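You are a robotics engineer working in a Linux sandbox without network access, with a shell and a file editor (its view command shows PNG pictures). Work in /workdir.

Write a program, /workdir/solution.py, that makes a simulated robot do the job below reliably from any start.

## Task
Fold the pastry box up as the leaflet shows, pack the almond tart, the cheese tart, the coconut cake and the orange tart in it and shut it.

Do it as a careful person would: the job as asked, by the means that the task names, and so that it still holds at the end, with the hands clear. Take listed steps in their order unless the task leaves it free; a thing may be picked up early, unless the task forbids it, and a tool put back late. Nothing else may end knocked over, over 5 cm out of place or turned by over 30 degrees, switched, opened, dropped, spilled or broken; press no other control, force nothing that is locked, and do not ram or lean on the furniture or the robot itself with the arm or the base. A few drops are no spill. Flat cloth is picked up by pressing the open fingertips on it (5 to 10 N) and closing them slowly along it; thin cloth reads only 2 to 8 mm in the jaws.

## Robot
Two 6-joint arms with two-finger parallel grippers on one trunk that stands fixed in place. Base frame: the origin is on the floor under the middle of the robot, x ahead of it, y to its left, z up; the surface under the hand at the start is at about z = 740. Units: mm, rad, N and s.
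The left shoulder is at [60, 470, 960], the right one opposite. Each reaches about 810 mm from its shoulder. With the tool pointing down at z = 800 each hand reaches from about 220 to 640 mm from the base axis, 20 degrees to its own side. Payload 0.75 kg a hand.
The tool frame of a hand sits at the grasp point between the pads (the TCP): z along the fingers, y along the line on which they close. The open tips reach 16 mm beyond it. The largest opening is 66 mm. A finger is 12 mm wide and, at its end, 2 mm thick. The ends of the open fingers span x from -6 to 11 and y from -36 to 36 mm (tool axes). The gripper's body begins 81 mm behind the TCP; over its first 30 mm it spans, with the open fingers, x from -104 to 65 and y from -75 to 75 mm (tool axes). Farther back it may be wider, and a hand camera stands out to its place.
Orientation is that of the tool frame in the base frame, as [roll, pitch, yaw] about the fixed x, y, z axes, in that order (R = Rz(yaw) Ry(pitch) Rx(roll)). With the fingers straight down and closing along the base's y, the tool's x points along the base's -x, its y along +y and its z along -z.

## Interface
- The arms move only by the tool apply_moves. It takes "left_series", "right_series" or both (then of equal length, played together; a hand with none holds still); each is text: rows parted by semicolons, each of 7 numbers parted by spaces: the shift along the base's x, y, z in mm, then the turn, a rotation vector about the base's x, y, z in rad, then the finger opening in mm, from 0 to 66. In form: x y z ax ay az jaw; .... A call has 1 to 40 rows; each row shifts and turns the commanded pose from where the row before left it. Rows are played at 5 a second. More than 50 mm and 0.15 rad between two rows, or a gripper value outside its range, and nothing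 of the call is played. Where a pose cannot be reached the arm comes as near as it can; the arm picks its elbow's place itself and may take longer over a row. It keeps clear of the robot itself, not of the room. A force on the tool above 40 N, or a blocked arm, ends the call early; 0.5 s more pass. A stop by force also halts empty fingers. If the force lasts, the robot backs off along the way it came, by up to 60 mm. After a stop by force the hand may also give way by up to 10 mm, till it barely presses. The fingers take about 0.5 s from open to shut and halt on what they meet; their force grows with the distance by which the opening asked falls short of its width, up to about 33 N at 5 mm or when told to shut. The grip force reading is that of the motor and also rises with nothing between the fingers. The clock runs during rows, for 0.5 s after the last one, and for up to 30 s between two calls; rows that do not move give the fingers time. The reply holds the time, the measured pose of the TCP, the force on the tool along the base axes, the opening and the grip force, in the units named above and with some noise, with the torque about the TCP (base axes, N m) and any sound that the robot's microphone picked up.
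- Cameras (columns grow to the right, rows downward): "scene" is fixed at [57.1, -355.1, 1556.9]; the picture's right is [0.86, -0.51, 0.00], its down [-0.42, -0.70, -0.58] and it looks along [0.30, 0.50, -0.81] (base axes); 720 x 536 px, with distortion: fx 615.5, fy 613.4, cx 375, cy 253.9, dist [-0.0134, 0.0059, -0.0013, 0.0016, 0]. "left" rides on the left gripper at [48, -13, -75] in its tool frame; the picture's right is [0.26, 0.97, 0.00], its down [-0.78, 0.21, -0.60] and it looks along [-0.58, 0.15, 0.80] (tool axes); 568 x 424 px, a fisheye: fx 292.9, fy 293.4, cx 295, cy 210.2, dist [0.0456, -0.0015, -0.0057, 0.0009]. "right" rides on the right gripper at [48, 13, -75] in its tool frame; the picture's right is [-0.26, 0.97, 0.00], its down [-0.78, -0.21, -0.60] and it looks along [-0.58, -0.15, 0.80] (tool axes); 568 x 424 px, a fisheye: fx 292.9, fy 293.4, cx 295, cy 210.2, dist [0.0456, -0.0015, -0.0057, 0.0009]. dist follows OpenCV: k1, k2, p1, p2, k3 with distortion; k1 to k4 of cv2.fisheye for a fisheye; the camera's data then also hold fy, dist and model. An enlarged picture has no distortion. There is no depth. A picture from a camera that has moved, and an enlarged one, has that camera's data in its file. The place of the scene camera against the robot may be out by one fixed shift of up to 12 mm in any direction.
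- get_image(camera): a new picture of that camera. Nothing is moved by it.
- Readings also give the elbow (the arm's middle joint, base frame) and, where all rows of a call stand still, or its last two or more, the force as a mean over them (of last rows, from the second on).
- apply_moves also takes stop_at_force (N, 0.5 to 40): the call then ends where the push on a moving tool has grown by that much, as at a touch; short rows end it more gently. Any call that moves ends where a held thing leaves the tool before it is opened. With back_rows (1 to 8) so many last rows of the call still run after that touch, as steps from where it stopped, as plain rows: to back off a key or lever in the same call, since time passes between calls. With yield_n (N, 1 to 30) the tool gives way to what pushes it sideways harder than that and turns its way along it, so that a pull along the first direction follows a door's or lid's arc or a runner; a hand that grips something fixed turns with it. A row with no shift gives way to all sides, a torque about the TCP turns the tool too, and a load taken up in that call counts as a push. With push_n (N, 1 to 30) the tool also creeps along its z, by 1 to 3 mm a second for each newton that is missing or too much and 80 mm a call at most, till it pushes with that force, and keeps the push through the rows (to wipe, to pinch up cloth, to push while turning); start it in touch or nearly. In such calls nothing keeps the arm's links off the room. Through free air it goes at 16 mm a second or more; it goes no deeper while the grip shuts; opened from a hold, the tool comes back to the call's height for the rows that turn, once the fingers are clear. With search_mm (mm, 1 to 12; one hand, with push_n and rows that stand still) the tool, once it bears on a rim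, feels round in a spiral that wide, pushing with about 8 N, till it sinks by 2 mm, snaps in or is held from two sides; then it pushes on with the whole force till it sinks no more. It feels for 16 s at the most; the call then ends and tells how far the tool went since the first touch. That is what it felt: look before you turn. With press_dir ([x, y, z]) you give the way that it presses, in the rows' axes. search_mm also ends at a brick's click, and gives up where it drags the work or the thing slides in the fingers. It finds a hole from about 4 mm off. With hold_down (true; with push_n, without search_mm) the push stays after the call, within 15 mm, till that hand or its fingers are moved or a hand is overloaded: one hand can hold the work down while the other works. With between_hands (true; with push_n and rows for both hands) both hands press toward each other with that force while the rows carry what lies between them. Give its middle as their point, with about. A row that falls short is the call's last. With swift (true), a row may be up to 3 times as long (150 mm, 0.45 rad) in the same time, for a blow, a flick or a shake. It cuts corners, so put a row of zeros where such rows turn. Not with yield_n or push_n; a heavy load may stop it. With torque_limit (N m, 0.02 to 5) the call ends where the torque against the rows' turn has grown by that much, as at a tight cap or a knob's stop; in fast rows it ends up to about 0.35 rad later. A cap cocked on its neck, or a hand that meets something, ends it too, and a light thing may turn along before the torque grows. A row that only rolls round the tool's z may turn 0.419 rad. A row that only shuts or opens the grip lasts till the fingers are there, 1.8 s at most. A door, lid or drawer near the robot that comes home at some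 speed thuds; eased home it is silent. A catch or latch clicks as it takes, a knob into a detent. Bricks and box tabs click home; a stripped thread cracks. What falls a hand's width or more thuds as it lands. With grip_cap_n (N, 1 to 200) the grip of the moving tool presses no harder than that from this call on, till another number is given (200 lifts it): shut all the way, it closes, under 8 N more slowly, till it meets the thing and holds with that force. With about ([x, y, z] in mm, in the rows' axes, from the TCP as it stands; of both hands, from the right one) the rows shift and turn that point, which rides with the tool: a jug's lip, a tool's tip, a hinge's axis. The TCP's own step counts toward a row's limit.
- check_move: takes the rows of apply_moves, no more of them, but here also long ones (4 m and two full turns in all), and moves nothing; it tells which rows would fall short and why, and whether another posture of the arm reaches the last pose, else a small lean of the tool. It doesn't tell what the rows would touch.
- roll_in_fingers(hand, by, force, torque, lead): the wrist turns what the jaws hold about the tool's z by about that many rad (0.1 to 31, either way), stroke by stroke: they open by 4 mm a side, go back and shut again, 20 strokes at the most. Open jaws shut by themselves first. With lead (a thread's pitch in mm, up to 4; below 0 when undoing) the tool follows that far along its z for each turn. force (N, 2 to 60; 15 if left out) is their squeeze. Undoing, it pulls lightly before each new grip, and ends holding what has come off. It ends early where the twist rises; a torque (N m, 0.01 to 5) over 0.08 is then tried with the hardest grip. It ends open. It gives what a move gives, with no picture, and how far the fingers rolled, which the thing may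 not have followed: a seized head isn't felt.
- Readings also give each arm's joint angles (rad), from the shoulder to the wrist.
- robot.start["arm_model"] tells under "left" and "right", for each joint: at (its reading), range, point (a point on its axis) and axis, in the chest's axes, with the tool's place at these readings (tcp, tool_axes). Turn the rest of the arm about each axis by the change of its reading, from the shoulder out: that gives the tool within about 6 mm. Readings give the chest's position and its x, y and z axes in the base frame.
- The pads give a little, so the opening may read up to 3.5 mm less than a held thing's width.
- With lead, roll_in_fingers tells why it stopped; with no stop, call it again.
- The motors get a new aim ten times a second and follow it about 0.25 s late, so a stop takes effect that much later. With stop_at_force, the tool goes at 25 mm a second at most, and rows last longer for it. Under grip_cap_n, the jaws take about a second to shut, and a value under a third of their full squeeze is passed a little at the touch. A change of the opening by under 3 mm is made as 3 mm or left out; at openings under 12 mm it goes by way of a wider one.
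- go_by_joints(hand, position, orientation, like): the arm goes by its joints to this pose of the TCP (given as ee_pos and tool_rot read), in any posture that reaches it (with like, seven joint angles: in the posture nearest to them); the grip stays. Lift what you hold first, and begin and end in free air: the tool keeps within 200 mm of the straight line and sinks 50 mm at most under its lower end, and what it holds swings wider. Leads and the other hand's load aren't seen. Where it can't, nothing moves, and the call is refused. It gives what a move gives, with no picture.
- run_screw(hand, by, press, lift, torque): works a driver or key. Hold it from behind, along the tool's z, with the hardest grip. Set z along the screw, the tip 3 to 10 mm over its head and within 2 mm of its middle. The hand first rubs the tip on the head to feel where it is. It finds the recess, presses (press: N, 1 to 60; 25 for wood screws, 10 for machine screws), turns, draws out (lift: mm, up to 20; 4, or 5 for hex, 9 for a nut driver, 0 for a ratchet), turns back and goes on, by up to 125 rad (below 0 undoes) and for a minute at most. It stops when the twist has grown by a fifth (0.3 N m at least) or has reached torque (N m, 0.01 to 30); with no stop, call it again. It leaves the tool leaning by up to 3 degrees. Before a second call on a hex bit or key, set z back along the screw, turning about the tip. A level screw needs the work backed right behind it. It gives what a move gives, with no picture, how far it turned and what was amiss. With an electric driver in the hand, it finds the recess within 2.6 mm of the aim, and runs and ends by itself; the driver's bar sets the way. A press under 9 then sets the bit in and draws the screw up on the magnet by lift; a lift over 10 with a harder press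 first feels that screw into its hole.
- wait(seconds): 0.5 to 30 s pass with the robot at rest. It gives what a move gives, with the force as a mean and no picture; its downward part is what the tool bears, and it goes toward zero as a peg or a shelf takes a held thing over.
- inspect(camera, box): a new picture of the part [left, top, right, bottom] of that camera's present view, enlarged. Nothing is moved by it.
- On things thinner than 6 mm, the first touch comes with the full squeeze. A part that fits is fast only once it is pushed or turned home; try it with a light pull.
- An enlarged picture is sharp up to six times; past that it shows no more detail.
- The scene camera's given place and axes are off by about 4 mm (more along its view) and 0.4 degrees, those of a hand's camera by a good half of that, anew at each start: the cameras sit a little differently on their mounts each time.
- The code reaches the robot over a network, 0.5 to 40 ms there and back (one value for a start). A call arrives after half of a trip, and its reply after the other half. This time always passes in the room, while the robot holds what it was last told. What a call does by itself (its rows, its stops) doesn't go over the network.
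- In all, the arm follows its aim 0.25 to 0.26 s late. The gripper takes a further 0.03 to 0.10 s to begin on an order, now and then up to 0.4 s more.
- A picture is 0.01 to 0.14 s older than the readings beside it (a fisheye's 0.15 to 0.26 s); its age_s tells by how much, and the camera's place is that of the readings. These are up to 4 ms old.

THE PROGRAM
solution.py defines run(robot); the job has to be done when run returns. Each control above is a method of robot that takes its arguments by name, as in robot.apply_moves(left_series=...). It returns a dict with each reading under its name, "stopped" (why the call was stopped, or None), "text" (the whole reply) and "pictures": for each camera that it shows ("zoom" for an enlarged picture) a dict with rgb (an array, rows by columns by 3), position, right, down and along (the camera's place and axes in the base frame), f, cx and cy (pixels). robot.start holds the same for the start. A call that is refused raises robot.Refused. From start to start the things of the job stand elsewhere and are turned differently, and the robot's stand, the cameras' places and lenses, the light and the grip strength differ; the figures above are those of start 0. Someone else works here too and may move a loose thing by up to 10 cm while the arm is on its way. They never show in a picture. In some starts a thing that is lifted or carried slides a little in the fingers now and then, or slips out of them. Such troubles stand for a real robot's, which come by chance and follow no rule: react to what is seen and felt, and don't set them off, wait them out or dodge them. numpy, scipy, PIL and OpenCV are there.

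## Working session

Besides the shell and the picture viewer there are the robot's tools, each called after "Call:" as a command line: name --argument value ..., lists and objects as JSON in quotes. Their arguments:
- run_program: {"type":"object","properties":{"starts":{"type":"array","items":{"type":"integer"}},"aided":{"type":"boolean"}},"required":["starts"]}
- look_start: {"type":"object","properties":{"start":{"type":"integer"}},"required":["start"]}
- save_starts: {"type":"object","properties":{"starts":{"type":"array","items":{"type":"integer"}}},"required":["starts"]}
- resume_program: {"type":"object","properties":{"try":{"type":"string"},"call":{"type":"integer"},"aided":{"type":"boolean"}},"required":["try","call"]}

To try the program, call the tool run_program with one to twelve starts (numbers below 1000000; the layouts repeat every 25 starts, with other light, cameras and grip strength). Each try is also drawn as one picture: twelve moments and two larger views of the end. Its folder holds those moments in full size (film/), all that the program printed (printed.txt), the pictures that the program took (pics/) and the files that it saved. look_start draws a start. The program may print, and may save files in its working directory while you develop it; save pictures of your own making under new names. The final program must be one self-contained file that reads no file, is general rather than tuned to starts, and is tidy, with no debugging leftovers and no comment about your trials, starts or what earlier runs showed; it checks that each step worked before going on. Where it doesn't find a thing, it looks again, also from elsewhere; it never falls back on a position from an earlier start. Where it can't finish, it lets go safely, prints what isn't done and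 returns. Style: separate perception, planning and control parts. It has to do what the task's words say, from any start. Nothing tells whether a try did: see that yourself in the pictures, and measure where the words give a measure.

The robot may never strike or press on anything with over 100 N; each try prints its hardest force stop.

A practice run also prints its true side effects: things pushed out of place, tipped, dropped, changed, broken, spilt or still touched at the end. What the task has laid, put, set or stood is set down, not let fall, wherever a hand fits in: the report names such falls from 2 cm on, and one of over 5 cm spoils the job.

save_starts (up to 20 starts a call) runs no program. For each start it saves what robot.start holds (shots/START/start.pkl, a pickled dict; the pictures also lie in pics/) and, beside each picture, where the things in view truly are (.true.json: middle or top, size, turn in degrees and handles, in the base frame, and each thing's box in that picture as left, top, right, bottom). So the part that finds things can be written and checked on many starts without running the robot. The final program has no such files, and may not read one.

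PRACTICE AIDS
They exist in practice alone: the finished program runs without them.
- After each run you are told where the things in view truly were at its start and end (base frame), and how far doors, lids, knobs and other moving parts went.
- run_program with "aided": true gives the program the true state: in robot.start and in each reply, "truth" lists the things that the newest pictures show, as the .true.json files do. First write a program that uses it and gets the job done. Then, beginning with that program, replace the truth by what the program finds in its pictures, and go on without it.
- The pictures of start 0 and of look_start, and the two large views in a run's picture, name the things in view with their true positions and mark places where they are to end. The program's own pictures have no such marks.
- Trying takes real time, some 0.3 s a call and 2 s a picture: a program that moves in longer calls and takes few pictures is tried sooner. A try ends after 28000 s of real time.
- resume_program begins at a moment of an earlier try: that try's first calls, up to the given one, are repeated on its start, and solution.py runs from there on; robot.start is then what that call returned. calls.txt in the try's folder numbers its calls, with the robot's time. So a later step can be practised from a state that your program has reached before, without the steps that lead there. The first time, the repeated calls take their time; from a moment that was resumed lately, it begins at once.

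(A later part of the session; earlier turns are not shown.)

```bash
cd /workdir; cat src/a_geom.py src/b_box.py
```

```text
import copy
import itertools
import re
from contextlib import contextmanager

import cv2
import numpy as np
from scipy import ndimage
from scipy.optimize import least_squares
from scipy.spatial import ConvexHull
from scipy.spatial.transform import Rotation

# ---------------------------------------------------------------------------
# Geometry
# ---------------------------------------------------------------------------

EX, EY, EZ = np.eye(3)
rad, deg = np.radians, np.degrees


class Failed(Exception):
    """A step of the job could not be done."""


class Unreachable(Failed):
    """A planned pose lies outside what the arm can do."""


def vec(*values):
    return np.array(values, float)


def unit(v):
    v = np.asarray(v, float)
    return v / np.linalg.norm(v, axis=-1, keepdims=True)


def turn(rotvec):
    return cv2.Rodrigues(np.array(rotvec, float))[0]


def turn_of(matrix):
    return Rotation.from_matrix(matrix).as_rotvec()


def wrap(angle):
    return (angle + np.pi) % (2 * np.pi) - np.pi


def pose(position=(0, 0, 0), axes=np.eye(3)):
    out = np.eye(4)
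    out[:3, :3], out[:3, 3] = axes, position
    return out


def inverse(frame):
    return pose(-frame[:3, :3].T @ frame[:3, 3], frame[:3, :3].T)


def carry(frame, points):
    return np.asarray(points, float) @ frame[:3, :3].T + frame[:3, 3]


def shifted(frame, shift):
    return pose(frame[:3, 3] + shift, frame[:3, :3])


def hinge(point, axis, degrees):
    """The motion that turns about the line through point along axis."""
    axes = turn(np.asarray(axis, float) * rad(degrees))
    return pose(point - axes @ point, axes)


def apart(a, b):
    """The distance and the angle between two poses."""
    return vec(np.linalg.norm(b[:3, 3] - a[:3, 3]), np.linalg.norm(turn_of(b[:3, :3] @ a[:3, :3].T)))


def blend(a, b, share):
    step = turn_of(b[:3, :3] @ a[:3, :3].T)
    return pose(a[:3, 3] + share * (b[:3, 3] - a[:3, 3]), turn(step * share) @ a[:3, :3])


def pointing(position, along, closing):
    """A hand pose with the fingers along one direction, closing along another."""
    z = unit(along)
    y = unit(closing - z * np.dot(closing, z))
    return pose(position, np.column_stack([np.cross(y, z), y, z]))


def rolled(tip, degrees):
    return tip @ hinge(np.zeros(3), EZ, degrees)


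def level(degrees):
    return vec(np.cos(rad(degrees)), np.sin(rad(degrees)), 0)


def level_grid(around, reach, step):
    """A square of points about a point, at height zero."""
    shifts = np.arange(-reach, reach + step / 2, step)
    return np.stack(np.meshgrid(around[0] + shifts, around[1] + shifts, [0.0], indexing="ij"), -1)[:, :, 0]


def leaning(heading, tilt):
    """The direction that leans from straight down toward a heading."""
    return level(heading) * np.sin(rad(tilt)) - EZ * np.cos(rad(tilt))


# ---------------------------------------------------------------------------
# Arm kinematics. A hand's pose is that of the middle between its fingertips.
# ---------------------------------------------------------------------------

HANDS = ("left", "right")
OTHER = dict(zip(HANDS, HANDS[::-1]))
SHOULDER = {"left": vec(60, 470, 960), "right": vec(60, -470, 960)}
MIRROR = {"left": vec(-1, 1, 1, -1, 1, -1), "right": np.ones(6)}
UPPER_ARM, FOREARM, WRIST_TO_TCP = vec(59.55, 0, 300), 300.0, 199.7
TCP_TO_TIP = pose((2.5, 0, 16))
JOINT_LOW = vec(-3.054, -1.815, 0.035, -3.054, -1.832, -3.054)
JOINT_HIGH = vec(3.054, 1.221, 3.106, 3.054, 2.199, 3.054)
JOINT_MARGIN = vec(0.1, 0.08, 0.2, 0.2, 0.2, 0.2)
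JOINT_STIFFNESS = vec(43, 265, 227, 10.4, 42, 10.4) * 1e3
JOINT_LEVERS = vec(600, 600, 480, 220, 220, 100)
JAW_MAX, FULL_SPAN = 66.0, 594.0
STAND_X, STAND_TOP = 187.0, 835.0


def arm_frames(hand, joints):
    """Elbow, wrist and hand pose at these joint angles."""
    q = joints * MIRROR[hand]
    upper = turn(EZ * q[0]) @ turn(EY * q[1])
    fore = upper @ turn(EY * q[2])
    tool = fore @ turn(EZ * q[3]) @ turn(EY * q[4]) @ turn(EZ * q[5])
    elbow = SHOULDER[hand] + upper @ UPPER_ARM
    wrist = elbow + fore[:, 2] * FOREARM
    return elbow, wrist, pose(wrist + tool[:, 2] * WRIST_TO_TCP, tool) @ TCP_TO_TIP


def forward(hand, joints):
    return arm_frames(hand, joints)[2]


def backward(hand, tip, like=None):
    """Joint angles for a hand pose: nearest to `like`, else with the wrist bent down."""
    tcp = tip @ inverse(TCP_TO_TIP)
    wrist = tcp[:3, 3] - tcp[:3, 2] * WRIST_TO_TCP - SHOULDER[hand]
    span, upper = np.linalg.norm(wrist), np.linalg.norm(UPPER_ARM)
    if span > upper + FOREARM - 2:
        raise Unreachable(f"the {hand} arm is too short for {np.round(tip[:3, 3])}")
    crank = np.arctan2(UPPER_ARM[0], UPPER_ARM[2])
    waist = np.arctan2(wrist[1], wrist[0])
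    shoulder = (np.arctan2(np.hypot(*wrist[:2]), wrist[2]) - crank
                - np.arccos((upper ** 2 + span ** 2 - FOREARM ** 2) / (2 * upper * span)))
    elbow = crank + np.arccos((span ** 2 - upper ** 2 - FOREARM ** 2) / (2 * upper * FOREARM))
    rest = (turn(EZ * waist) @ turn(EY * (shoulder + elbow))).T @ tcp[:3, :3]
    roll, bend = np.arctan2(rest[1, 2], rest[0, 2]), np.arccos(np.clip(rest[2, 2], -1, 1))
    spin = np.arctan2(rest[2, 1], -rest[2, 0])
    options = [vec(waist, shoulder, elbow, roll, bend, spin) * MIRROR[hand],
               vec(waist, shoulder, elbow, wrap(roll + np.pi), -bend, wrap(spin + np.pi)) * MIRROR[hand]]
    if like is None:
        return options[0]
    options = [like + wrap(q - like) for q in options]
    return min(options, key=lambda q: np.abs(q - like).sum())


def within_range(joints, margin):
    return np.all(joints > JOINT_LOW + margin) and np.all(joints < JOINT_HIGH - margin)


def joint_give(hand, joints, force):
    """How far the command must lie beyond these joint angles for the fingertips to push with a force."""
    tip = forward(hand, joints)[:3, 3]
    levers = np.array([forward(hand, joints + step)[:3, 3] - tip for step in 1e-5 * np.eye(6)]) / 1e-5
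    return levers @ force / JOINT_STIFFNESS


def joint_lag(hand, joints, direction):
    """How far the soft joints rest from their command after moving in these directions."""
    elbow, wrist, tip = arm_frames(hand, joints)
    middle = (0.75 * elbow + 0.9 * wrist + 0.35 * tip[:3, 3]) / 2 - SHOULDER[hand]
    load = 2 * 9.81e-3 * np.hypot(*middle[:2])
    return rad(vec(0, 0.165 * load, 0.33, 0.04, 0.06, -0.06)
               - direction * vec(0.1, 0.115 * load, 0.45, 0.25, 0.23, 0.2))
# ---------------------------------------------------------------------------
# The box: rigid panels joined by creases. Its frame lies on the table under the
# middle of the floor, with x toward the lid and y to the left.
# ---------------------------------------------------------------------------

TABLE, CARD, RIM = 740.0, 2.8, 64.0
WALL_X, LID_X, TUCK_X, FRONT_EDGE, TUCK_EDGE = 66.4, 127.6, 256.6, -127.2, 310.5
EAR_Y, OUTER_Y, TOP_Y, INNER_Y, WING_Y = 90.0, 93.2, 154.3, 161.0, 82.0
EAR_EDGE, SIDE_EDGE, WING_EDGE, TAB_X = 152.3, 219.8, 134.0, 35.0
SIGN = {"left": 1, "right": -1}


class Panel:
    """A panel's outline in the flat blank, and the crease that joins it to its parent."""

    def __init__(self, parent, pivot, axis, outline):
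        self.parent, self.axis = parent, axis
        self.pivot = vec(*pivot, CARD / 2)
        flat = np.array(outline, float)
        x, y = flat.T
        self.outline = flat if np.sum(x * np.roll(y, -1) - y * np.roll(x, -1)) > 0 else flat[::-1]
        self.sides = ConvexHull(flat).equations

    def outside(self, points):
        """About how far points of the flat blank lie outside this panel; below zero within it."""
        return (points[..., :2] @ self.sides[:, :2].T + self.sides[:, 2]).max(-1)


def make_panels():
    def both(half):
        return half + [(x, -y) for x, y in half[::-1] if y]

    panels = {
        "floor": Panel(None, (0, 0), EZ, both([(WALL_X, OUTER_Y), (-WALL_X, OUTER_Y)])),
        "front": Panel("floor", (-WALL_X, 0), EY, both(
            [(-WALL_X, EAR_Y), (FRONT_EDGE, EAR_Y), (FRONT_EDGE, 10.5), (-120, 7.5), (-116.7, 0)])),
        "back": Panel("floor", (WALL_X, 0), -EY, both([(LID_X, EAR_Y), (WALL_X, EAR_Y)])),
        "lid": Panel("back", (LID_X, 0), -EY, both([(TUCK_X, WING_Y), (LID_X, WING_Y)])),
        "tuck": Panel("lid", (TUCK_X, 0), -EY, both(
            [(TUCK_EDGE, 58), (308, 67.5), (301, 75), (291, 77.6), (TUCK_X, 77.6)])),
    }
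    ear = np.array([(70, EAR_Y), (125.7, EAR_Y), (123.4, 127.4), (110, EAR_EDGE), (73.7, EAR_EDGE), (70, 149)])
    wing = np.array([(130.5, WING_Y), (250, WING_Y), (232.5, WING_EDGE), (186, WING_EDGE),
                     (157, 115), (143, 104), (134.5, 92.5)])
    for side, s in SIGN.items():
        for wall, end in (("front", -1), ("back", 1)):
            panels[f"{side} {wall} ear"] = Panel(wall, (0, s * EAR_Y), s * EX, ear * (end, s))
        panels[f"{side} wing"] = Panel("lid", (0, s * WING_Y), s * EX, wing * (1, s))
        parent = "floor"
        for part, y0, x0, y1, x1 in (("outer", OUTER_Y, 68.2, TOP_Y, 68.2), ("top", TOP_Y, 64, INNER_Y, 64),
                                     ("inner", INNER_Y, 64, SIDE_EDGE, 61.2)):
            outline = [(-x0, s * y0), (x0, s * y0), (x1, s * y1), (-x1, s * y1)]
            panels[f"{side} {part}"] = Panel(parent, (0, s * y0), s * EX, outline)
            parent = f"{side} {part}"
    return panels


PANELS = make_panels()
NAMES = list(PANELS)


class Box:
    """Where the box stands and how far each crease is folded, in degrees."""

    def __init__(self, x, y, heading, angles=None):
        self.x, self.y, self.heading = self.place = x, y, heading
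        self.angles = {**dict.fromkeys(PANELS, 0.0), **(angles or {})}
        self.frame = pose((x, y, TABLE), turn(EZ * rad(heading)))
        self.frames = None

    def at(self, x, y, heading):
        return Box(x, y, heading, self.angles)

    def folded(self, angles):
        return Box(self.x, self.y, self.heading, {**self.angles, **angles})

    def fast(self, name):
        """Whether a crease is held square by a finished side."""
        side, *part = name.split()
        return side in SIGN and part != ["wing"] and self.angles[f"{side} top"] == 90

    def contains(self, point):
        return PANELS["floor"].outside(carry(inverse(self.frame), point)) < 0

    def panel_frames(self):
        """For each panel, the frame that takes its points in the flat blank to where they are."""
        if self.frames is None:
            self.frames = {}
            for name, panel in PANELS.items():
                parent = self.frames.get(panel.parent, self.frame)
                self.frames[name] = parent @ hinge(panel.pivot, panel.axis, self.angles[name])
        return self.frames

    def stacked_frames(self):
        return np.array(list(self.panel_frames().values()))
```

```bash
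cd /workdir; cat src/d1_plan.py src/d2_plan_folds.py src/d3_plan_packing.py
```

```text
# ---------------------------------------------------------------------------
# Planning: where the hands go to look, and ways that keep them clear of things
# ---------------------------------------------------------------------------

PARKED = {"left": rad([-10, -22, 105, 0, 85, 0]), "right": rad([15, -10, 90, 0, 90, 0])}
EYE = {"left": vec(45.5, -13, -91), "right": vec(45.5, 13, -91)}

# Swing and tilt of the fingers, their spin (degrees), and the camera's distance.
CALIBRATION_GAZES = {
    "left": [(-75, 50, 30, 450), (-60, 45, 90, 400), (-60, 40, 60, 360), (-105, 30, -15, 390),
             (-30, 15, -45, 360), (30, 25, -90, 350), (90, 35, -90, 350), (150, 5, 60, 320)],
    "right": [(-15, 40, 90, 400), (-30, 30, 60, 450), (45, 45, -30, 450), (45, 50, -45, 420),
              (30, 50, -60, 450), (30, 40, -60, 440)],
}
BOX_GAZES = [(-70, 40, 20, 370), (-20, 12, -20, 370), (-110, 28, -10, 390), (-50, 45, 60, 420)]
TRAY_TARGETS = [(420, -180), (330, -120), (520, -120), (340, -290), (520, -290), (420, 20)]


def bearing_from(hand, point):
    """The heading of the arm's plane when it reaches for a point."""
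    return deg(np.arctan2(*(point - SHOULDER[hand])[1::-1]))


def gaze(hand, target, swing, tilt, spin, distance):
    """The hand pose from which its camera sees a target between the fingertips."""
    heading = bearing_from(hand, target)
    return (pointing(target, leaning(heading + swing, tilt), level(heading + 90 + spin))
            @ pose(unit(EYE[hand]) * distance - EYE[hand]))


def reachable(hand, tip):
    try:
        joints = backward(hand, tip)
    except Unreachable:
        return False
    return within_range(joints, JOINT_MARGIN) and min(joints[2], joints[4]) > rad(20)


def watching(hand, eye, target):
    """The most upright pose of a hand whose camera sees a target from a place."""
    for tilt in range(0, 51, 10):
        along = leaning(bearing_from(hand, eye), tilt)
        tip = pointing(eye, along, np.cross(target - eye, along)) @ pose(-EYE[hand])
        if reachable(hand, tip):
            return tip
    raise Unreachable(f"the {hand} hand cannot look from {np.round(eye)}")


def box_gazes(box):
    """Hands and their poses for looking at the box while its walls are folded."""
    return [("left", gaze("left", box.frame[:3, 3] + (0, 30, 20), *spec)) for spec in BOX_GAZES]


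def lid_gazes(box):
    """Hands and their poses for looking at the inside of the lid, which faces away from the robot."""
    eyes = ("left", (-130, -170, 290)), ("right", (-130, 190, 270)), ("right", (-40, 260, 270)), ("left", (-30, -250, 290))
    return [(hand, watching(hand, *carry(box.frame, [eye, (40, 0, 100)]))) for hand, eye in eyes]


def packing_gazes(box):
    """Hands and their poses for looking at the box from its front, which faces the right shoulder."""
    return [("right", gaze("right", carry(box.frame, (20, 0, 50)), *spec)) for spec in
            ((-15, 30, -15, 330), (35, 30, 35, 330), (10, 20, 0, 400), (60, 25, 60, 400))]


def table_gaze(target):
    """The right hand's pose for looking down on the table about a point."""
    for tilt in (-8, 4, 16, 28):
        tip = gaze("right", vec(*target[:2], TABLE), 0, tilt, 0, 430)
        if reachable("right", tip):
            break
    return tip


def drawn_back(tip, distance):
    return tip @ pose((0, 0, -distance))


def block(low, high, step=14):
    """Points on the faces of a block."""
    sides = [np.linspace(a, b, 2 + int((b - a) / step)) for a, b in zip(low, high)]
    grid = np.stack(np.meshgrid(*sides, indexing="ij"), -1)
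    shell = np.ones(grid.shape[:3], bool)
    shell[1:-1, 1:-1, 1:-1] = False
    return grid[shell]


HAND_BODY = {hand: np.vstack([block((-23, -75, -113), (18, 75, -88)), block((-107, -21, -146), (-47, 21, -97)),
                              block(EYE[hand] - 12.5, EYE[hand] + 12.5), block((-37, -35, -236), (33, 35, -113), 20)])
             for hand in HANDS}
FINGER = np.array([(1.7 + across * (4.8 + 0.2 * depth + 0.0022 * depth ** 2), out * (2.1 + 0.36 * depth), -depth)
                   for depth in range(0, 88, 8) for across in (-1, 0, 1) for out in (0, 1)])


def arm_points(hand, joints, jaw):
    """Points on the two fingers, the rest of the hand and the forearm, in this order."""
    elbow, wrist, tip = arm_frames(hand, joints)
    finger = FINGER + (0, jaw / 2, 0)
    side = unit(np.cross(wrist - elbow, EZ))
    under = unit(np.cross(side, wrist - elbow))
    forearm = [np.linspace(wrist, elbow, 16) + 28 * way for way in (side, -side, under, -under)]
    return np.vstack([carry(tip, np.vstack([finger, finger * (1, -1, 1), HAND_BODY[hand]])), *forearm])


def stand_gaps(points):
    return np.maximum(points[:, 0] - STAND_X, points[:, 2] - STAND_TOP)


def gaps(points, box):
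    """About how far points lie from each panel, the table and the robot's stand."""
    out = []
    for panel, frame in zip(PANELS.values(), box.stacked_frames()):
        local = carry(inverse(frame), points)
        out.append(np.hypot(np.maximum(panel.outside(local), 0), local[:, 2] - CARD / 2) - CARD / 2)
    return np.array(out + [points[:, 2] - TABLE, stand_gaps(points)])


def route(hand, start, goal, jaw, box):
    """Joint angles to pass through so that the arm keeps clear of the box, the table and the stand."""
    def room(joints):
        return gaps(arm_points(hand, joints, jaw), box).min()

    def free(a, b):
        count = 3 + int(np.abs((b - a) * JOINT_LEVERS).sum() / 22)
        least = min(14, room(a) - 2, room(b) - 2)
        return all(room(joints) > least for joints in np.linspace(a, b, count)[1:-1])

    def detours(joints):
        tip = forward(hand, joints)
        for back, up in ((0, 0), (40, 50), (60, 120), (0, 200), (40, 260)):
            try:
                there = backward(hand, shifted(drawn_back(tip, back), EZ * up), joints)
            except Unreachable:
                continue
            if not up or within_range(there, 0.12) and free(joints, there):
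                yield there

    if free(start, goal):
        return [goal]
    ways = [[a, b] for a in detours(start) for b in detours(goal)]
    ways += [[a, PARKED[hand], b] for a, b in ways]
    ways.sort(key=lambda way: np.abs(np.diff([start, *way, goal], axis=0) * JOINT_LEVERS).sum())
    for way in ways:
        if all(free(a, b) for a, b in zip(way, way[1:])):
            return way + [goal]
    raise Unreachable(f"no free way for the {hand} arm")
# ---------------------------------------------------------------------------
# Planning: the hands' poses for each fold. A crease keeps only about two thirds
# of a bend, and that only if it is held a while, so each one is bent well past square.
# ---------------------------------------------------------------------------

# Where the box is stood so that the left hand can work on it and the right one hold it: x, y and heading.
BACK_WALL_PLACE, FRONT_WALL_PLACE = (310, 288, -2), (378, 288, -20)
LEFT_SIDE_PLACE, RIGHT_SIDE_PLACE = (370, 274, -4), (355, 195, 163)
END = {"back": 1, "front": -1}
# Where along each side the hand works, and how far it leans so as to clear the lid.
ROLLING_SPOT = {"left": (-25, 14), "right": (8, 0)}
# A back ear's angle, and the heading, tilt and roll with which the hand then passes under the lid's wing.
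EAR_PUSH = {"left": [(-15, -100, 40, 0), (55, -80, 40, 0), (120, -75, 40, 0), (146, -63, 40, 0)],
            "right": [(-35, 120, 42, 0), (0, 102, 42, -10), (40, 75, 35, -25), (75, 45, 28, -35),
                      (110, 30, 25, -35), (146, 25, 30, -28)]}


def by_finger(point, heading, tilt, jaw, flip=1, finger=-1):
    """The pose of a hand that leans along its closing line, with its rear (-1) or fore (1) fingertip at a point."""
    return pointing(point, leaning(heading, tilt), -flip * level(heading)) @ pose((0, finger * flip * jaw / 2, 0))


def swung(name, angle, point):
    """Where a point of a panel goes as its crease bends."""
    return carry(hinge(PANELS[name].pivot, PANELS[name].axis, angle), point)


def workable(hand, poses, jaw, box):
    """Whether the arm can go through these poses with all but its fingers clear."""
    joints = None
    for tip in poses:
        try:
            joints = backward(hand, tip, joints)
        except Unreachable:
            return False
        points = arm_points(hand, joints, jaw)
        if not within_range(joints, JOINT_MARGIN) or gaps(points[2 * len(FINGER):], box).min() < 4 or stand_gaps(points).min() < 18:
            return False
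    return True


def first_workable(hand, options, jaw, box):
    for poses in options:
        if workable(hand, poses, jaw, box):
            return poses
    raise Unreachable(f"the {hand} hand has no room")


def holding_down(box, force):
    """The pose in which the right hand's open fingers press a flat part of the box on the table."""
    spots = [("right inner", (0, -190)), ("right outer", (0, -125)), ("right inner", (30, -200)),
             ("right inner", (-25, -205)), ("floor", (0, -50)), ("back", (97, -60)), ("right front ear", (-97, -120))]
    points = [carry(box.frame, (*spot, CARD)) for name, spot in spots if box.panel_frames()[name][2, 2] > 0.995]
    for swing, point, tilt in itertools.product((0, 20, 40), points, range(25, 55, 5)):
        heading = bearing_from("right", point) + swing
        tip = pointing(point, leaning(heading, tilt), level(heading + 90))
        try:
            joints = backward("right", tip)
        except Unreachable:
            continue
        postures = joints, joints + joint_give("right", joints, -force * EZ)
        if joints[4] > rad(18) and all(
                within_range(q, 0.07) and stand_gaps(arm_points("right", q, JAW_MAX)).min() > 20 for q in postures):
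            return tip @ pose((-4, 0, 0))
    raise Unreachable("the right hand cannot hold the box")


def front_grip(box, raised=0):
    """The pose of the right hand that has the box by the near end of its front wall, and has raised that by an angle."""
    y, heading, tilt = (-72, 90, 45) if box.frame[1, 1] > 0 else (38, -90, 41)
    return box.frame @ hinge(WALL_X * EX, EY, raised) @ pointing((-WALL_X - 1, y, 46), leaning(heading, tilt), level(heading + 90))


def prising(box, name, point):
    """Poses in which a fingertip comes down beside a flat panel's edge, meets it and takes it up."""
    heading = -90 * np.sign(point[1])
    edge, out = vec(*point, 0), -level(heading)
    way = [edge + 10 * out + 60 * EZ, edge + 8 * out + 12 * EZ, edge + 6 * out - 2 * EZ,
           *(swung(name, angle, edge) for angle in (0, 15, 30, 45)), edge + 20 * out + 55 * EZ]
    return first_workable("left", ([box.frame @ by_finger(p, heading, 12, JAW_MAX, flip) for p in way]
                                   for flip in (1, -1)), JAW_MAX, box)


def wall_grip(box, wall, wall_angle=0, ear_angle=54, slant=39):
    """The pose of the hand that has a wall by its left ear, its fingers slanting toward the wall's crease."""
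    end, ear = END[wall], f"left {wall} ear"
    grip = pointing((end * (WALL_X + 32), 116, CARD / 2), -level(90 - slant * end), end * EZ)
    return box.folded({wall: wall_angle, ear: ear_angle}).panel_frames()[ear] @ grip


def carrying(box, place):
    """Poses in which the hand comes to the raised back ear, has it, and has brought the flat blank to a place."""
    def poses(slant, roll):
        grip, there = (rolled(wall_grip(state, "back", slant=slant), roll) for state in (box, box.at(*place)))
        return [drawn_back(grip, 55), grip, blend(grip, there, 0.5), there]

    return first_workable("left", itertools.starmap(poses, itertools.product((0, -25, 25), (0, 180))), JAW_MAX, box)


def wall_push(box, wall, angle):
    """The pose of the shut fingers that push a wall over to an angle."""
    point = swung(wall, angle, (END[wall] * (WALL_X + 49), 68 if wall == "back" else 22, -4))
    if wall == "back":
        return box.frame @ rolled(pointing(point, leaning(-150, np.interp(angle, (90, 145), (52, 32))), level(120)), -40)
    point[2] = max(point[2], 50 * (angle < 90))
    return box.frame @ pointing(point, leaning(0, 6), EY)


def ear_push(box, side, angle):
    """The pose of the shut fingers that push a back ear round, low down so that its wall stays up."""
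    s, marks = SIGN[side], np.array(EAR_PUSH[side], float).T
    heading, tilt, roll = (np.interp(angle, marks[0], values) for values in marks[1:])
    point = vec(WALL_X - 51 * np.sin(rad(angle)), s * (EAR_Y + 51 * np.cos(rad(angle))), 12)
    return box.frame @ rolled(pointing(point, leaning(heading, tilt), s * level(heading)), roll)


def ear_grip(box, side, angle):
    """The pose of the hand that has a front ear from above."""
    s, ear = SIGN[side], f"{side} front ear"
    return box.folded({ear: angle}).panel_frames()[ear] @ pointing((-WALL_X - 35, s * 122, CARD / 2), EX, -EZ)


def lid_push(box, angle):
    """The pose of the shut fingers that tip the upright lid forward."""
    point = carry(box.folded({"back": 91, "lid": angle}).panel_frames()["lid"], (245, 60, -3))
    return pointing(point, leaning(box.heading - 100, 60), level(box.heading))


def side_frame(box, side):
    """The box's frame, turned so that this side lies toward its y."""
    return rolled(box.frame, 90 - 90 * SIGN[side])


def side_angles(side, outer, curl):
    """The creases of a side whose inner wall is curled over from the outer one by an angle."""
    top = np.interp(curl, (0, 170, 180), (0, 76, 90))
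    return {f"{side} outer": outer, f"{side} top": top, f"{side} inner": curl - top}


def side_panels(outer, curl):
    """The frames of a side's outer and inner wall in its side frame."""
    frames = Box(0, 0, 0, side_angles("left", outer, curl)).panel_frames()
    return [shifted(frames[f"left {part}"], -TABLE * EZ) for part in ("outer", "inner")]


def under_side(box, side, depth, height):
    """The pose of the open hand whose lower fingertip is this deep under a side's free edge."""
    return side_frame(box, side) @ by_finger((-37 if side == "left" else 22, SIDE_EDGE - depth, height), -90, 36, JAW_MAX)


def side_grip(box, side, outer, curl):
    """The pose of the hand that has a side's inner wall by its free edge."""
    x, slant = (-37, 8) if side == "left" else (22, 0)
    grip = pointing((x, SIDE_EDGE - 29, CARD / 2), level(slant - 90), -EZ)
    return side_frame(box, side) @ side_panels(outer, curl)[1] @ grip


def rolling(box, side, outer, curl, back_off=0):
    """The pose and opening that have a side's outer wall at one angle and its inner wall curled over by another.

    The fore fingertip drives the inner wall; the rear one comes to keep the outer wall from springing open.
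    """
    outer_wall, inner_wall = side_panels(outer, curl)
    x, lean = ROLLING_SPOT[side]
    fore = carry(inner_wall, (x, np.interp(curl, (80, 115, 155), (196, 204, 213)), -back_off))
    rear = carry(outer_wall, (x, OUTER_Y + 33, 0))
    rear[2] = min(rear[2], fore[2])
    tilt, jaw = deg(np.arctan2(fore[2] - rear[2], rear[1] - fore[1])), min(np.linalg.norm(rear - fore), JAW_MAX)
    if tilt > 50:
        tilt, jaw = 50, JAW_MAX
    return side_frame(box, side) @ by_finger(fore, -90, tilt, jaw, finger=1) @ hinge(np.zeros(3), EY, -lean), jaw


def over_wall(box, side, height, spot=None):
    """The pose of the hand astride a finished side."""
    x, lean = spot or ROLLING_SPOT[side]
    return side_frame(box, side) @ pointing((x, EAR_Y, height), leaning(0, lean), EY)


def tuck_grip(box, side):
    """The pose of the hand that has the tuck by its corner on one side."""
    s = SIGN[side]
    return box.panel_frames()["tuck"] @ pointing((TUCK_X + 30, s * 54, CARD / 2), -level(s * 52), -EZ)


def wing_grip(box, side, angle):
    """The pose of the hand that has a wing."""
    s, wing = SIGN[side], f"{side} wing"
    return box.folded({wing: angle}).panel_frames()[wing] @ pointing((208, s * 110, CARD / 2), -level(s * 42), -EZ)


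def wing_push(box, side, angle):
    """The pose and opening with which one fingertip pushes a wing round, the other coming to back up the lid."""
    s = SIGN[side]
    point = swung(f"{side} wing", angle, (214, s * (WING_Y + 36), 0))
    jaw = np.interp(angle, (90, 148), (52, point[2]))
    return box.panel_frames()["lid"] @ pointing(point - EZ * jaw / 2, -level(s * 42), -EZ), jaw
# ---------------------------------------------------------------------------
# Planning: packing the box and shutting it
# ---------------------------------------------------------------------------

# Where the pastries go on the box's floor, back row first, and how far the hand then leans away from the lid.
SPOTS = [((32, -31), 30), ((32, 32), 30), ((-26, -31), 15), ((-26, 32), 15)]
SLIDING_SPOT = (36, 0)


def packing_place(tray, pastries):
    """The place beside the tray where the box faces the right shoulder with most room and reach to spare."""
    origin = Box(0, 0, 0)
    tips = [("right", placing(origin, *spot)[-1]) for spot in SPOTS] + [("left", over_wall(origin, "right", 30, SLIDING_SPOT))]
    wrists = np.array([carry(tip @ inverse(TCP_TO_TIP), -WRIST_TO_TCP * EZ) for _, tip in tips])
    shoulders = [SHOULDER[hand] for hand, _ in tips]
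    bulk = np.vstack([carry(tip, HAND_BODY[hand]) for hand, tip in tips] + [block((-WALL_X, 0, TABLE), (WALL_X, OUTER_Y, TABLE))])
    things = np.vstack([tray, *(top + SPOKES * PASTRY_RADIUS for top in pastries)])

    def spare(place):
        frame = pose((*place[:2], 0), turn(EZ * rad(place[2])))
        room = (np.abs(carry(inverse(frame), things))[:, :2] - (WALL_X, OUTER_Y)).max(1).min() - 4
        reach = FULL_SPAN - np.linalg.norm(carry(frame, wrists) - shoulders, axis=1).max()
        return min(room, reach, stand_gaps(carry(frame, bulk)).min())

    return max(((x, y, bearing_from("right", vec(x, y, 0)) + swing) for x, y, swing
                in itertools.product(range(290, 360, 4), range(50, 200, 3), range(0, 26, 5))), key=spare)


def having_pastry(top, heading, tilt):
    """The pose of the hand that has a pastry by the rim of its top."""
    return pointing(top - 2 * EZ, leaning(heading, tilt), level(heading + 90)) @ pose((-1.7, 0, 11))


def picking(box, top, tilt):
    """Poses in which the right hand looks at a pastry from close by, and has it."""
    grips = (having_pastry(top, bearing_from("right", top) + swing, tilt + change)
             for change in (0, -8, 8, -16, 16) for swing in (0, 20, -20, 40, -40, 60, -60, 90, 120, 140))
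    return first_workable("right", ([drawn_back(grip, 75), grip] for grip in grips if reachable("right", grip)), JAW_MAX, box)


def placing(box, spot, tilt):
    """Poses in which the right hand has a pastry above the box, just over its spot, and on it."""
    down = box.frame @ having_pastry(vec(*spot, PASTRY_TOP - TABLE), 0, tilt)
    over = shifted(down, 26 * EZ)
    return drawn_back(over, 62), over, down


def backstop(box, wall):
    """The pose of the open hand whose fingertips keep the box from sliding toward one of its walls."""
    heading, tilt = (0, 55) if wall == "front" else (180, 50)
    return box.frame @ pointing((END[wall] * (WALL_X + 6), 0, 27), leaning(heading, tilt), level(heading + 90))


def lid_press(box, angle):
    """The pose of the shut left fingers that push the lid over to an angle from behind."""
    point = carry(box.folded({"lid": angle}).panel_frames()["lid"], (LID_X + 90, 0, -2))
    return pointing(point, leaning(box.heading + 165, np.interp(angle, (0, 60), (50, 25))), level(box.heading - 105))


def tucking(box, lid, tuck):
    """The pose and opening of the hand astride the lid's far edge, which have the lid and the tuck at these angles."""
    frames = box.folded({"lid": lid, "tuck": tuck}).panel_frames()
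    tilt = max(12, lid + tuck / 2 - 90)
    jaw = np.interp(tuck, (80, 100, 116), (JAW_MAX, 42, 35))
    return by_finger(carry(frames["tuck"], (TUCK_X + 30, 0, 0)), box.heading, tilt, jaw, -1), jaw


def pressing_home(box, lid):
    """The pose of the open hand whose fore fingertip presses the lid down to an angle."""
    point = carry(box.folded({"lid": lid}).panel_frames()["lid"], (TUCK_X - 30, 0, 0))
    return by_finger(point, box.heading, 20, JAW_MAX, -1, finger=1)
```

```bash
cd /workdir; cat src/e_control.py src/f1_worker.py
```

```text
# ---------------------------------------------------------------------------
# Control: the two arms
# ---------------------------------------------------------------------------

SIDEWAYS_JOINTS = vec(1, 0, 0, 1, 0, 1)


class Stopped(Failed):
    """The robot ended a move early."""


class Arm:
    """One arm: its calibration, its last command and its last readings. Joint angles are the true ones."""

    def __init__(self, hand):
        self.hand = hand
        self.offsets = np.zeros(6)      # true joint angles less the motors' readings
        self.direction = np.zeros(6)    # the way each joint moved last
        self.trim = np.zeros(6)         # added to the command to cancel what a load bends
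        self.goal = self.command = self.read = self.tcp = self.force = None
        self.jaw = self.opening = JAW_MAX
        self.grip, self.command_known = 200, False

    def take(self, reply):
        name = self.hand + "_"
        self.tcp = pose(reply[name + "ee_pos"], Rotation.from_euler("xyz", reply[name + "tool_rot"]).as_matrix())
        self.read = np.delete(reply[name + "joint angles"], 2)
        self.force, self.opening = np.array(reply[name + "contact_force"]), reply[name + "opening"]

    def calibrate(self, offsets):
        self.goal, self.offsets = self.goal + offsets - self.offsets, offsets

    @property
    def tip(self):
        """Where the hand truly is."""
        return forward(self.hand, self.read + self.offsets)

    @property
    def aim(self):
        """Where the hand was last sent."""
        return forward(self.hand, self.goal)

    def joints_for(self, tip, like=None):
        joints = backward(self.hand, tip, like)
        if not within_range(joints - self.offsets, 0.02):
            raise Unreachable(f"a joint of the {self.hand} arm ends before {np.round(deg(joints))}")
        return joints

    def bearing(self, tip, force):
        """The joint angles that make the hand push with a force on something that it meets at a pose."""
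        joints = self.joints_for(tip, self.goal)
        return joints + joint_give(self.hand, joints, np.asarray(force, float))

    def sample(self, steps, speed):
        """Joint angles and openings, five a second, for a list of steps.

        A step is a pose (reached in a straight line), joint angles (reached by the joints),
        an opening, or a pair of one of the first two and an opening.
        """
        q, jaw, out = self.goal, self.jaw, []
        reach, swing = speed / 5, min(0.125, speed / 700)
        for step in steps:
            if np.isscalar(step):
                out += [(q, float(step))] * (1 + int(abs(step - jaw) / 25))
                jaw = float(step)
                continue
            target, new_jaw = step if isinstance(step, tuple) else (step, jaw)
            if target.ndim == 1:
                marks = [forward(self.hand, joints) for joints in np.linspace(q, target, 7)]
                length = 6 * np.max([apart(a, b) / (reach, swing) for a, b in zip(marks, marks[1:])])
                path = np.linspace(q, target, 2 + int(max(length, np.abs(target - q).max() / 0.2)))[1:]
            else:
                here, path = forward(self.hand, q), [q]
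                for share in np.linspace(0, 1, 2 + int(max(apart(here, target) / (reach, swing))))[1:]:
                    last, new = path[-1], self.joints_for(blend(here, target, share), path[-1])
                    path += list(np.linspace(last, new, 2 + int(np.abs(new - last).max() / 0.2))[1:])
                path = path[1:]
            out += [(p, jaw + (new_jaw - jaw) * (k + 1) / len(path)) for k, p in enumerate(path)]
            q, jaw = path[-1], new_jaw
        return out

    def rows(self, samples):
        """The rows that lead through these samples, with the joints' lag made up for."""
        out = []
        for q, jaw in samples:
            self.direction = np.clip(self.direction + (q - self.goal) / rad(0.08), -1, 1)
            motors = q - self.offsets + self.trim - joint_lag(self.hand, q, self.direction)
            command = forward(self.hand, motors) @ inverse(TCP_TO_TIP)
            share = 1 / max(1, *apart(self.command, command) / (49.5, 0.148))
            shift = command[:3, 3] - self.command[:3, 3]
            spin = turn_of(command[:3, :3] @ self.command[:3, :3].T)
            out.append(" ".join(f"{v:.5f}" for v in (*shift * share, *spin * share, np.clip(jaw, 0, JAW_MAX))))
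            self.goal, self.command, self.jaw = q, blend(self.command, command, share), jaw
        return ";".join(out)


class Rig:
    """The robot's calls in terms of true hand poses."""

    def __init__(self, robot):
        self.robot = robot
        self.arms = {hand: Arm(hand) for hand in HANDS}
        self.clicks = 0
        self.take(robot.start)

    def take(self, reply):
        for arm in self.arms.values():
            arm.take(reply)
        self.time = reply["time"]
        self.clicks += reply["text"].count("click")
        return reply

    def wait(self, seconds):
        self.take(self.robot.wait(seconds=seconds))

    def picture(self, camera):
        self.wait(0.5)
        joints = self.arms[camera].read if camera in HANDS else None
        return View(self.robot.get_image(camera=camera)["pictures"][camera], camera, joints)

    def reset(self, hand, joints):
        """Go by the joints to a pose given outright, so that the command is known exactly."""
        arm = self.arms[hand]
        motors = joints - arm.offsets
        tcp = forward(hand, motors) @ inverse(TCP_TO_TIP)
        self.take(self.robot.go_by_joints(
            hand=hand, position=tcp[:3, 3].tolist(), like=np.insert(motors, 2, 0).tolist(),
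            orientation=Rotation.from_matrix(tcp[:3, :3]).as_euler("xyz").tolist()))
        arm.goal, arm.command, arm.trim, arm.command_known = joints, tcp, np.zeros(6), True

    def play(self, arm, samples, grip):
        """One call's worth of samples. Tells why it ended early, if it did."""
        reply = self.take(self.robot.apply_moves(grip_cap_n=grip, **{arm.hand + "_series": arm.rows(samples)}))
        arm.grip = grip
        if reply["stopped"]:
            for each in self.arms.values():
                each.command, each.command_known = each.tcp, False
            sag = 0.45 * joint_lag(arm.hand, arm.goal, 0)
            arm.command = forward(arm.hand, arm.read - sag) @ inverse(TCP_TO_TIP)
        elif "out of reach" in reply["text"]:
            arm.command, arm.command_known = arm.tcp, False
            return "out of reach"
        return reply["stopped"]

    def move(self, hand, steps, speed=150, grip=200, carrying=False):
        """Play steps (see Arm.sample); speed is in mm a second, grip the most that the fingers squeeze.

        Card that springs off a finger ends a call as a lost load does; unless carrying, the move then goes on.
        """
        arm, other = self.arms[hand], self.arms[OTHER[hand]]
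        samples, restarts = arm.sample(steps, speed), 0
        while samples:
            stopped = self.play(arm, samples[:40], grip)
            if not stopped:
                samples = samples[40:]
                continue
            sprung = re.search(r"row (\d+).*held thing left", stopped)
            if carrying or not sprung or restarts > 3:
                arm.goal, arm.trim = arm.read + arm.offsets, np.zeros(6)
                raise Stopped(f"a move ended early: {stopped}")
            self.play(other, [(other.goal, other.jaw)], other.grip)
            samples, restarts = samples[int(sprung[1]) - 1:], restarts + 1

    def correct(self, hand, joints=1):
        """Trim the command by what these joints fall short."""
        arm = self.arms[hand]
        arm.trim = np.clip(arm.trim + 0.7 * joints * (arm.goal - arm.offsets - arm.read), -0.12, 0.12)

    def settle(self, hand, grip=200, within=1.0):
        """Trim the command until the free hand is where it was sent."""
        arm = self.arms[hand]
        for _ in range(3):
            if apart(arm.aim, arm.tip)[0] > within:
                self.correct(hand)
                self.move(hand, [arm.goal], grip=grip)
# ---------------------------------------------------------------------------
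# Control: looking at the box, getting about it and holding it
# ---------------------------------------------------------------------------

HOLDING_FORCE = 18


class Worker:
    """The rig together with what it knows of itself and of the box."""

    def __init__(self, robot):
        self.rig = Rig(robot)
        self.left, self.right = self.rig.arms.values()
        self.box = self.calibration = self.held_at = None

    def travel(self, hand, target, jaw=JAW_MAX, then=()):
        """Go to a pose or to joint angles by a free way."""
        arm = self.rig.arms[hand]
        goal = target if target.ndim == 1 else arm.joints_for(target)
        way = route(hand, arm.goal, goal, max(jaw, arm.jaw), self.box)
        if not arm.command_known:
            self.rig.reset(hand, arm.goal)
        arm.trim = np.zeros(6)
        self.rig.move(hand, [*way[:-1], (goal, jaw), *then], 230)

    def view_from(self, hand, tip):
        self.travel(hand, tip)
        return self.calibration.place(self.rig.picture(hand))

    def find_blank(self):
        for camera in ("scene", *HANDS):
            view, guess = self.rig.picture(camera), Box(345, 200, 0)
            if fit_view(view, guess, 190, 55):
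                frame = view.read @ inverse(view.frame) @ guess.frame
                return Box(*frame[:2, 3], deg(np.arctan2(frame[1, 0], frame[0, 0])))
        return None

    def calibrate(self):
        """Find the flat blank, and learn from it where the hands truly are."""
        self.box = self.find_blank()
        for hand in HANDS:
            self.rig.reset(hand, PARKED[hand])
        self.box = self.box or self.find_blank()
        if self.box is None:
            raise Failed("the flat box is not to be seen")
        views = []
        for hand in HANDS[::-1]:
            for spec in CALIBRATION_GAZES[hand]:
                self.travel(hand, gaze(hand, carry(self.box.frame, (30, 0, 0)), *spec))
                view = self.rig.picture(hand)
                views += [view] * bool(fit_view(view, self.box, 70, 12.5))
                view.maps.clear()
            if sum(view.camera == hand for view in views) < 4:
                raise Failed(f"the {hand} hand's camera does not find the flat box")
            if hand == "right":
                self.travel(hand, PARKED[hand])
        self.calibration, self.box, agreed = calibrate(views, self.box)
        if np.sort(agreed)[2] < 0.55:
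            raise Failed("the pictures of the flat box disagree")
        for hand in HANDS:
            self.rig.arms[hand].calibrate(self.calibration.offsets[hand])

    def look(self, unsure=None, expected=None, gazes=box_gazes):
        """Find the box anew; unsure gives the range in which to seek the angles of creases just moved."""
        self.box = self.box.folded(expected or {})
        views = []
        for first in (0, 2):
            views += [self.view_from(hand, tip) for hand, tip in gazes(self.box)[first:first + 2]]
            box, agreed = follow_box(views, self.box, unsure or {})
            if agreed > 0.5:
                self.box = box
                return box.angles
        raise Failed("the box is not to be seen")

    def pinch(self, hand="left"):
        self.rig.move(hand, [0, 0])
        if not 0.7 < self.rig.arms[hand].opening < 14:
            raise Failed("the fingers have missed the card")

    def press_down(self, tip):
        self.rig.move("right", [tip, self.right.bearing(tip, -HOLDING_FORCE * EZ)], 60)

    def follow_holder(self):
        """Shift the box by as much as the hand that holds it has given way."""
        self.box = self.box.at(*self.right.tip[:2, 3] - self.held_at, self.box.heading)

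    @contextmanager
    def held_down(self, by_front=False):
        """Keep the box still with the right hand, on its flat right side or by its front wall."""
        tip, jaw = (front_grip(self.box), 36) if by_front else (holding_down(self.box, HOLDING_FORCE), JAW_MAX)
        self.travel("right", shifted(tip, 80 * EZ), jaw, then=[shifted(tip, 12 * EZ)])
        if by_front:
            self.rig.move("right", [tip], 60)
            self.pinch("right")
        self.held_at = self.right.tip[:2, 3] - self.box.place[:2]
        self.press_down(tip)
        yield
        self.rig.move("right", [self.right.joints_for(tip), jaw], 80)
        self.rig.move("right", [shifted(tip, 80 * EZ)])
        self.travel("right", PARKED["right"])
```

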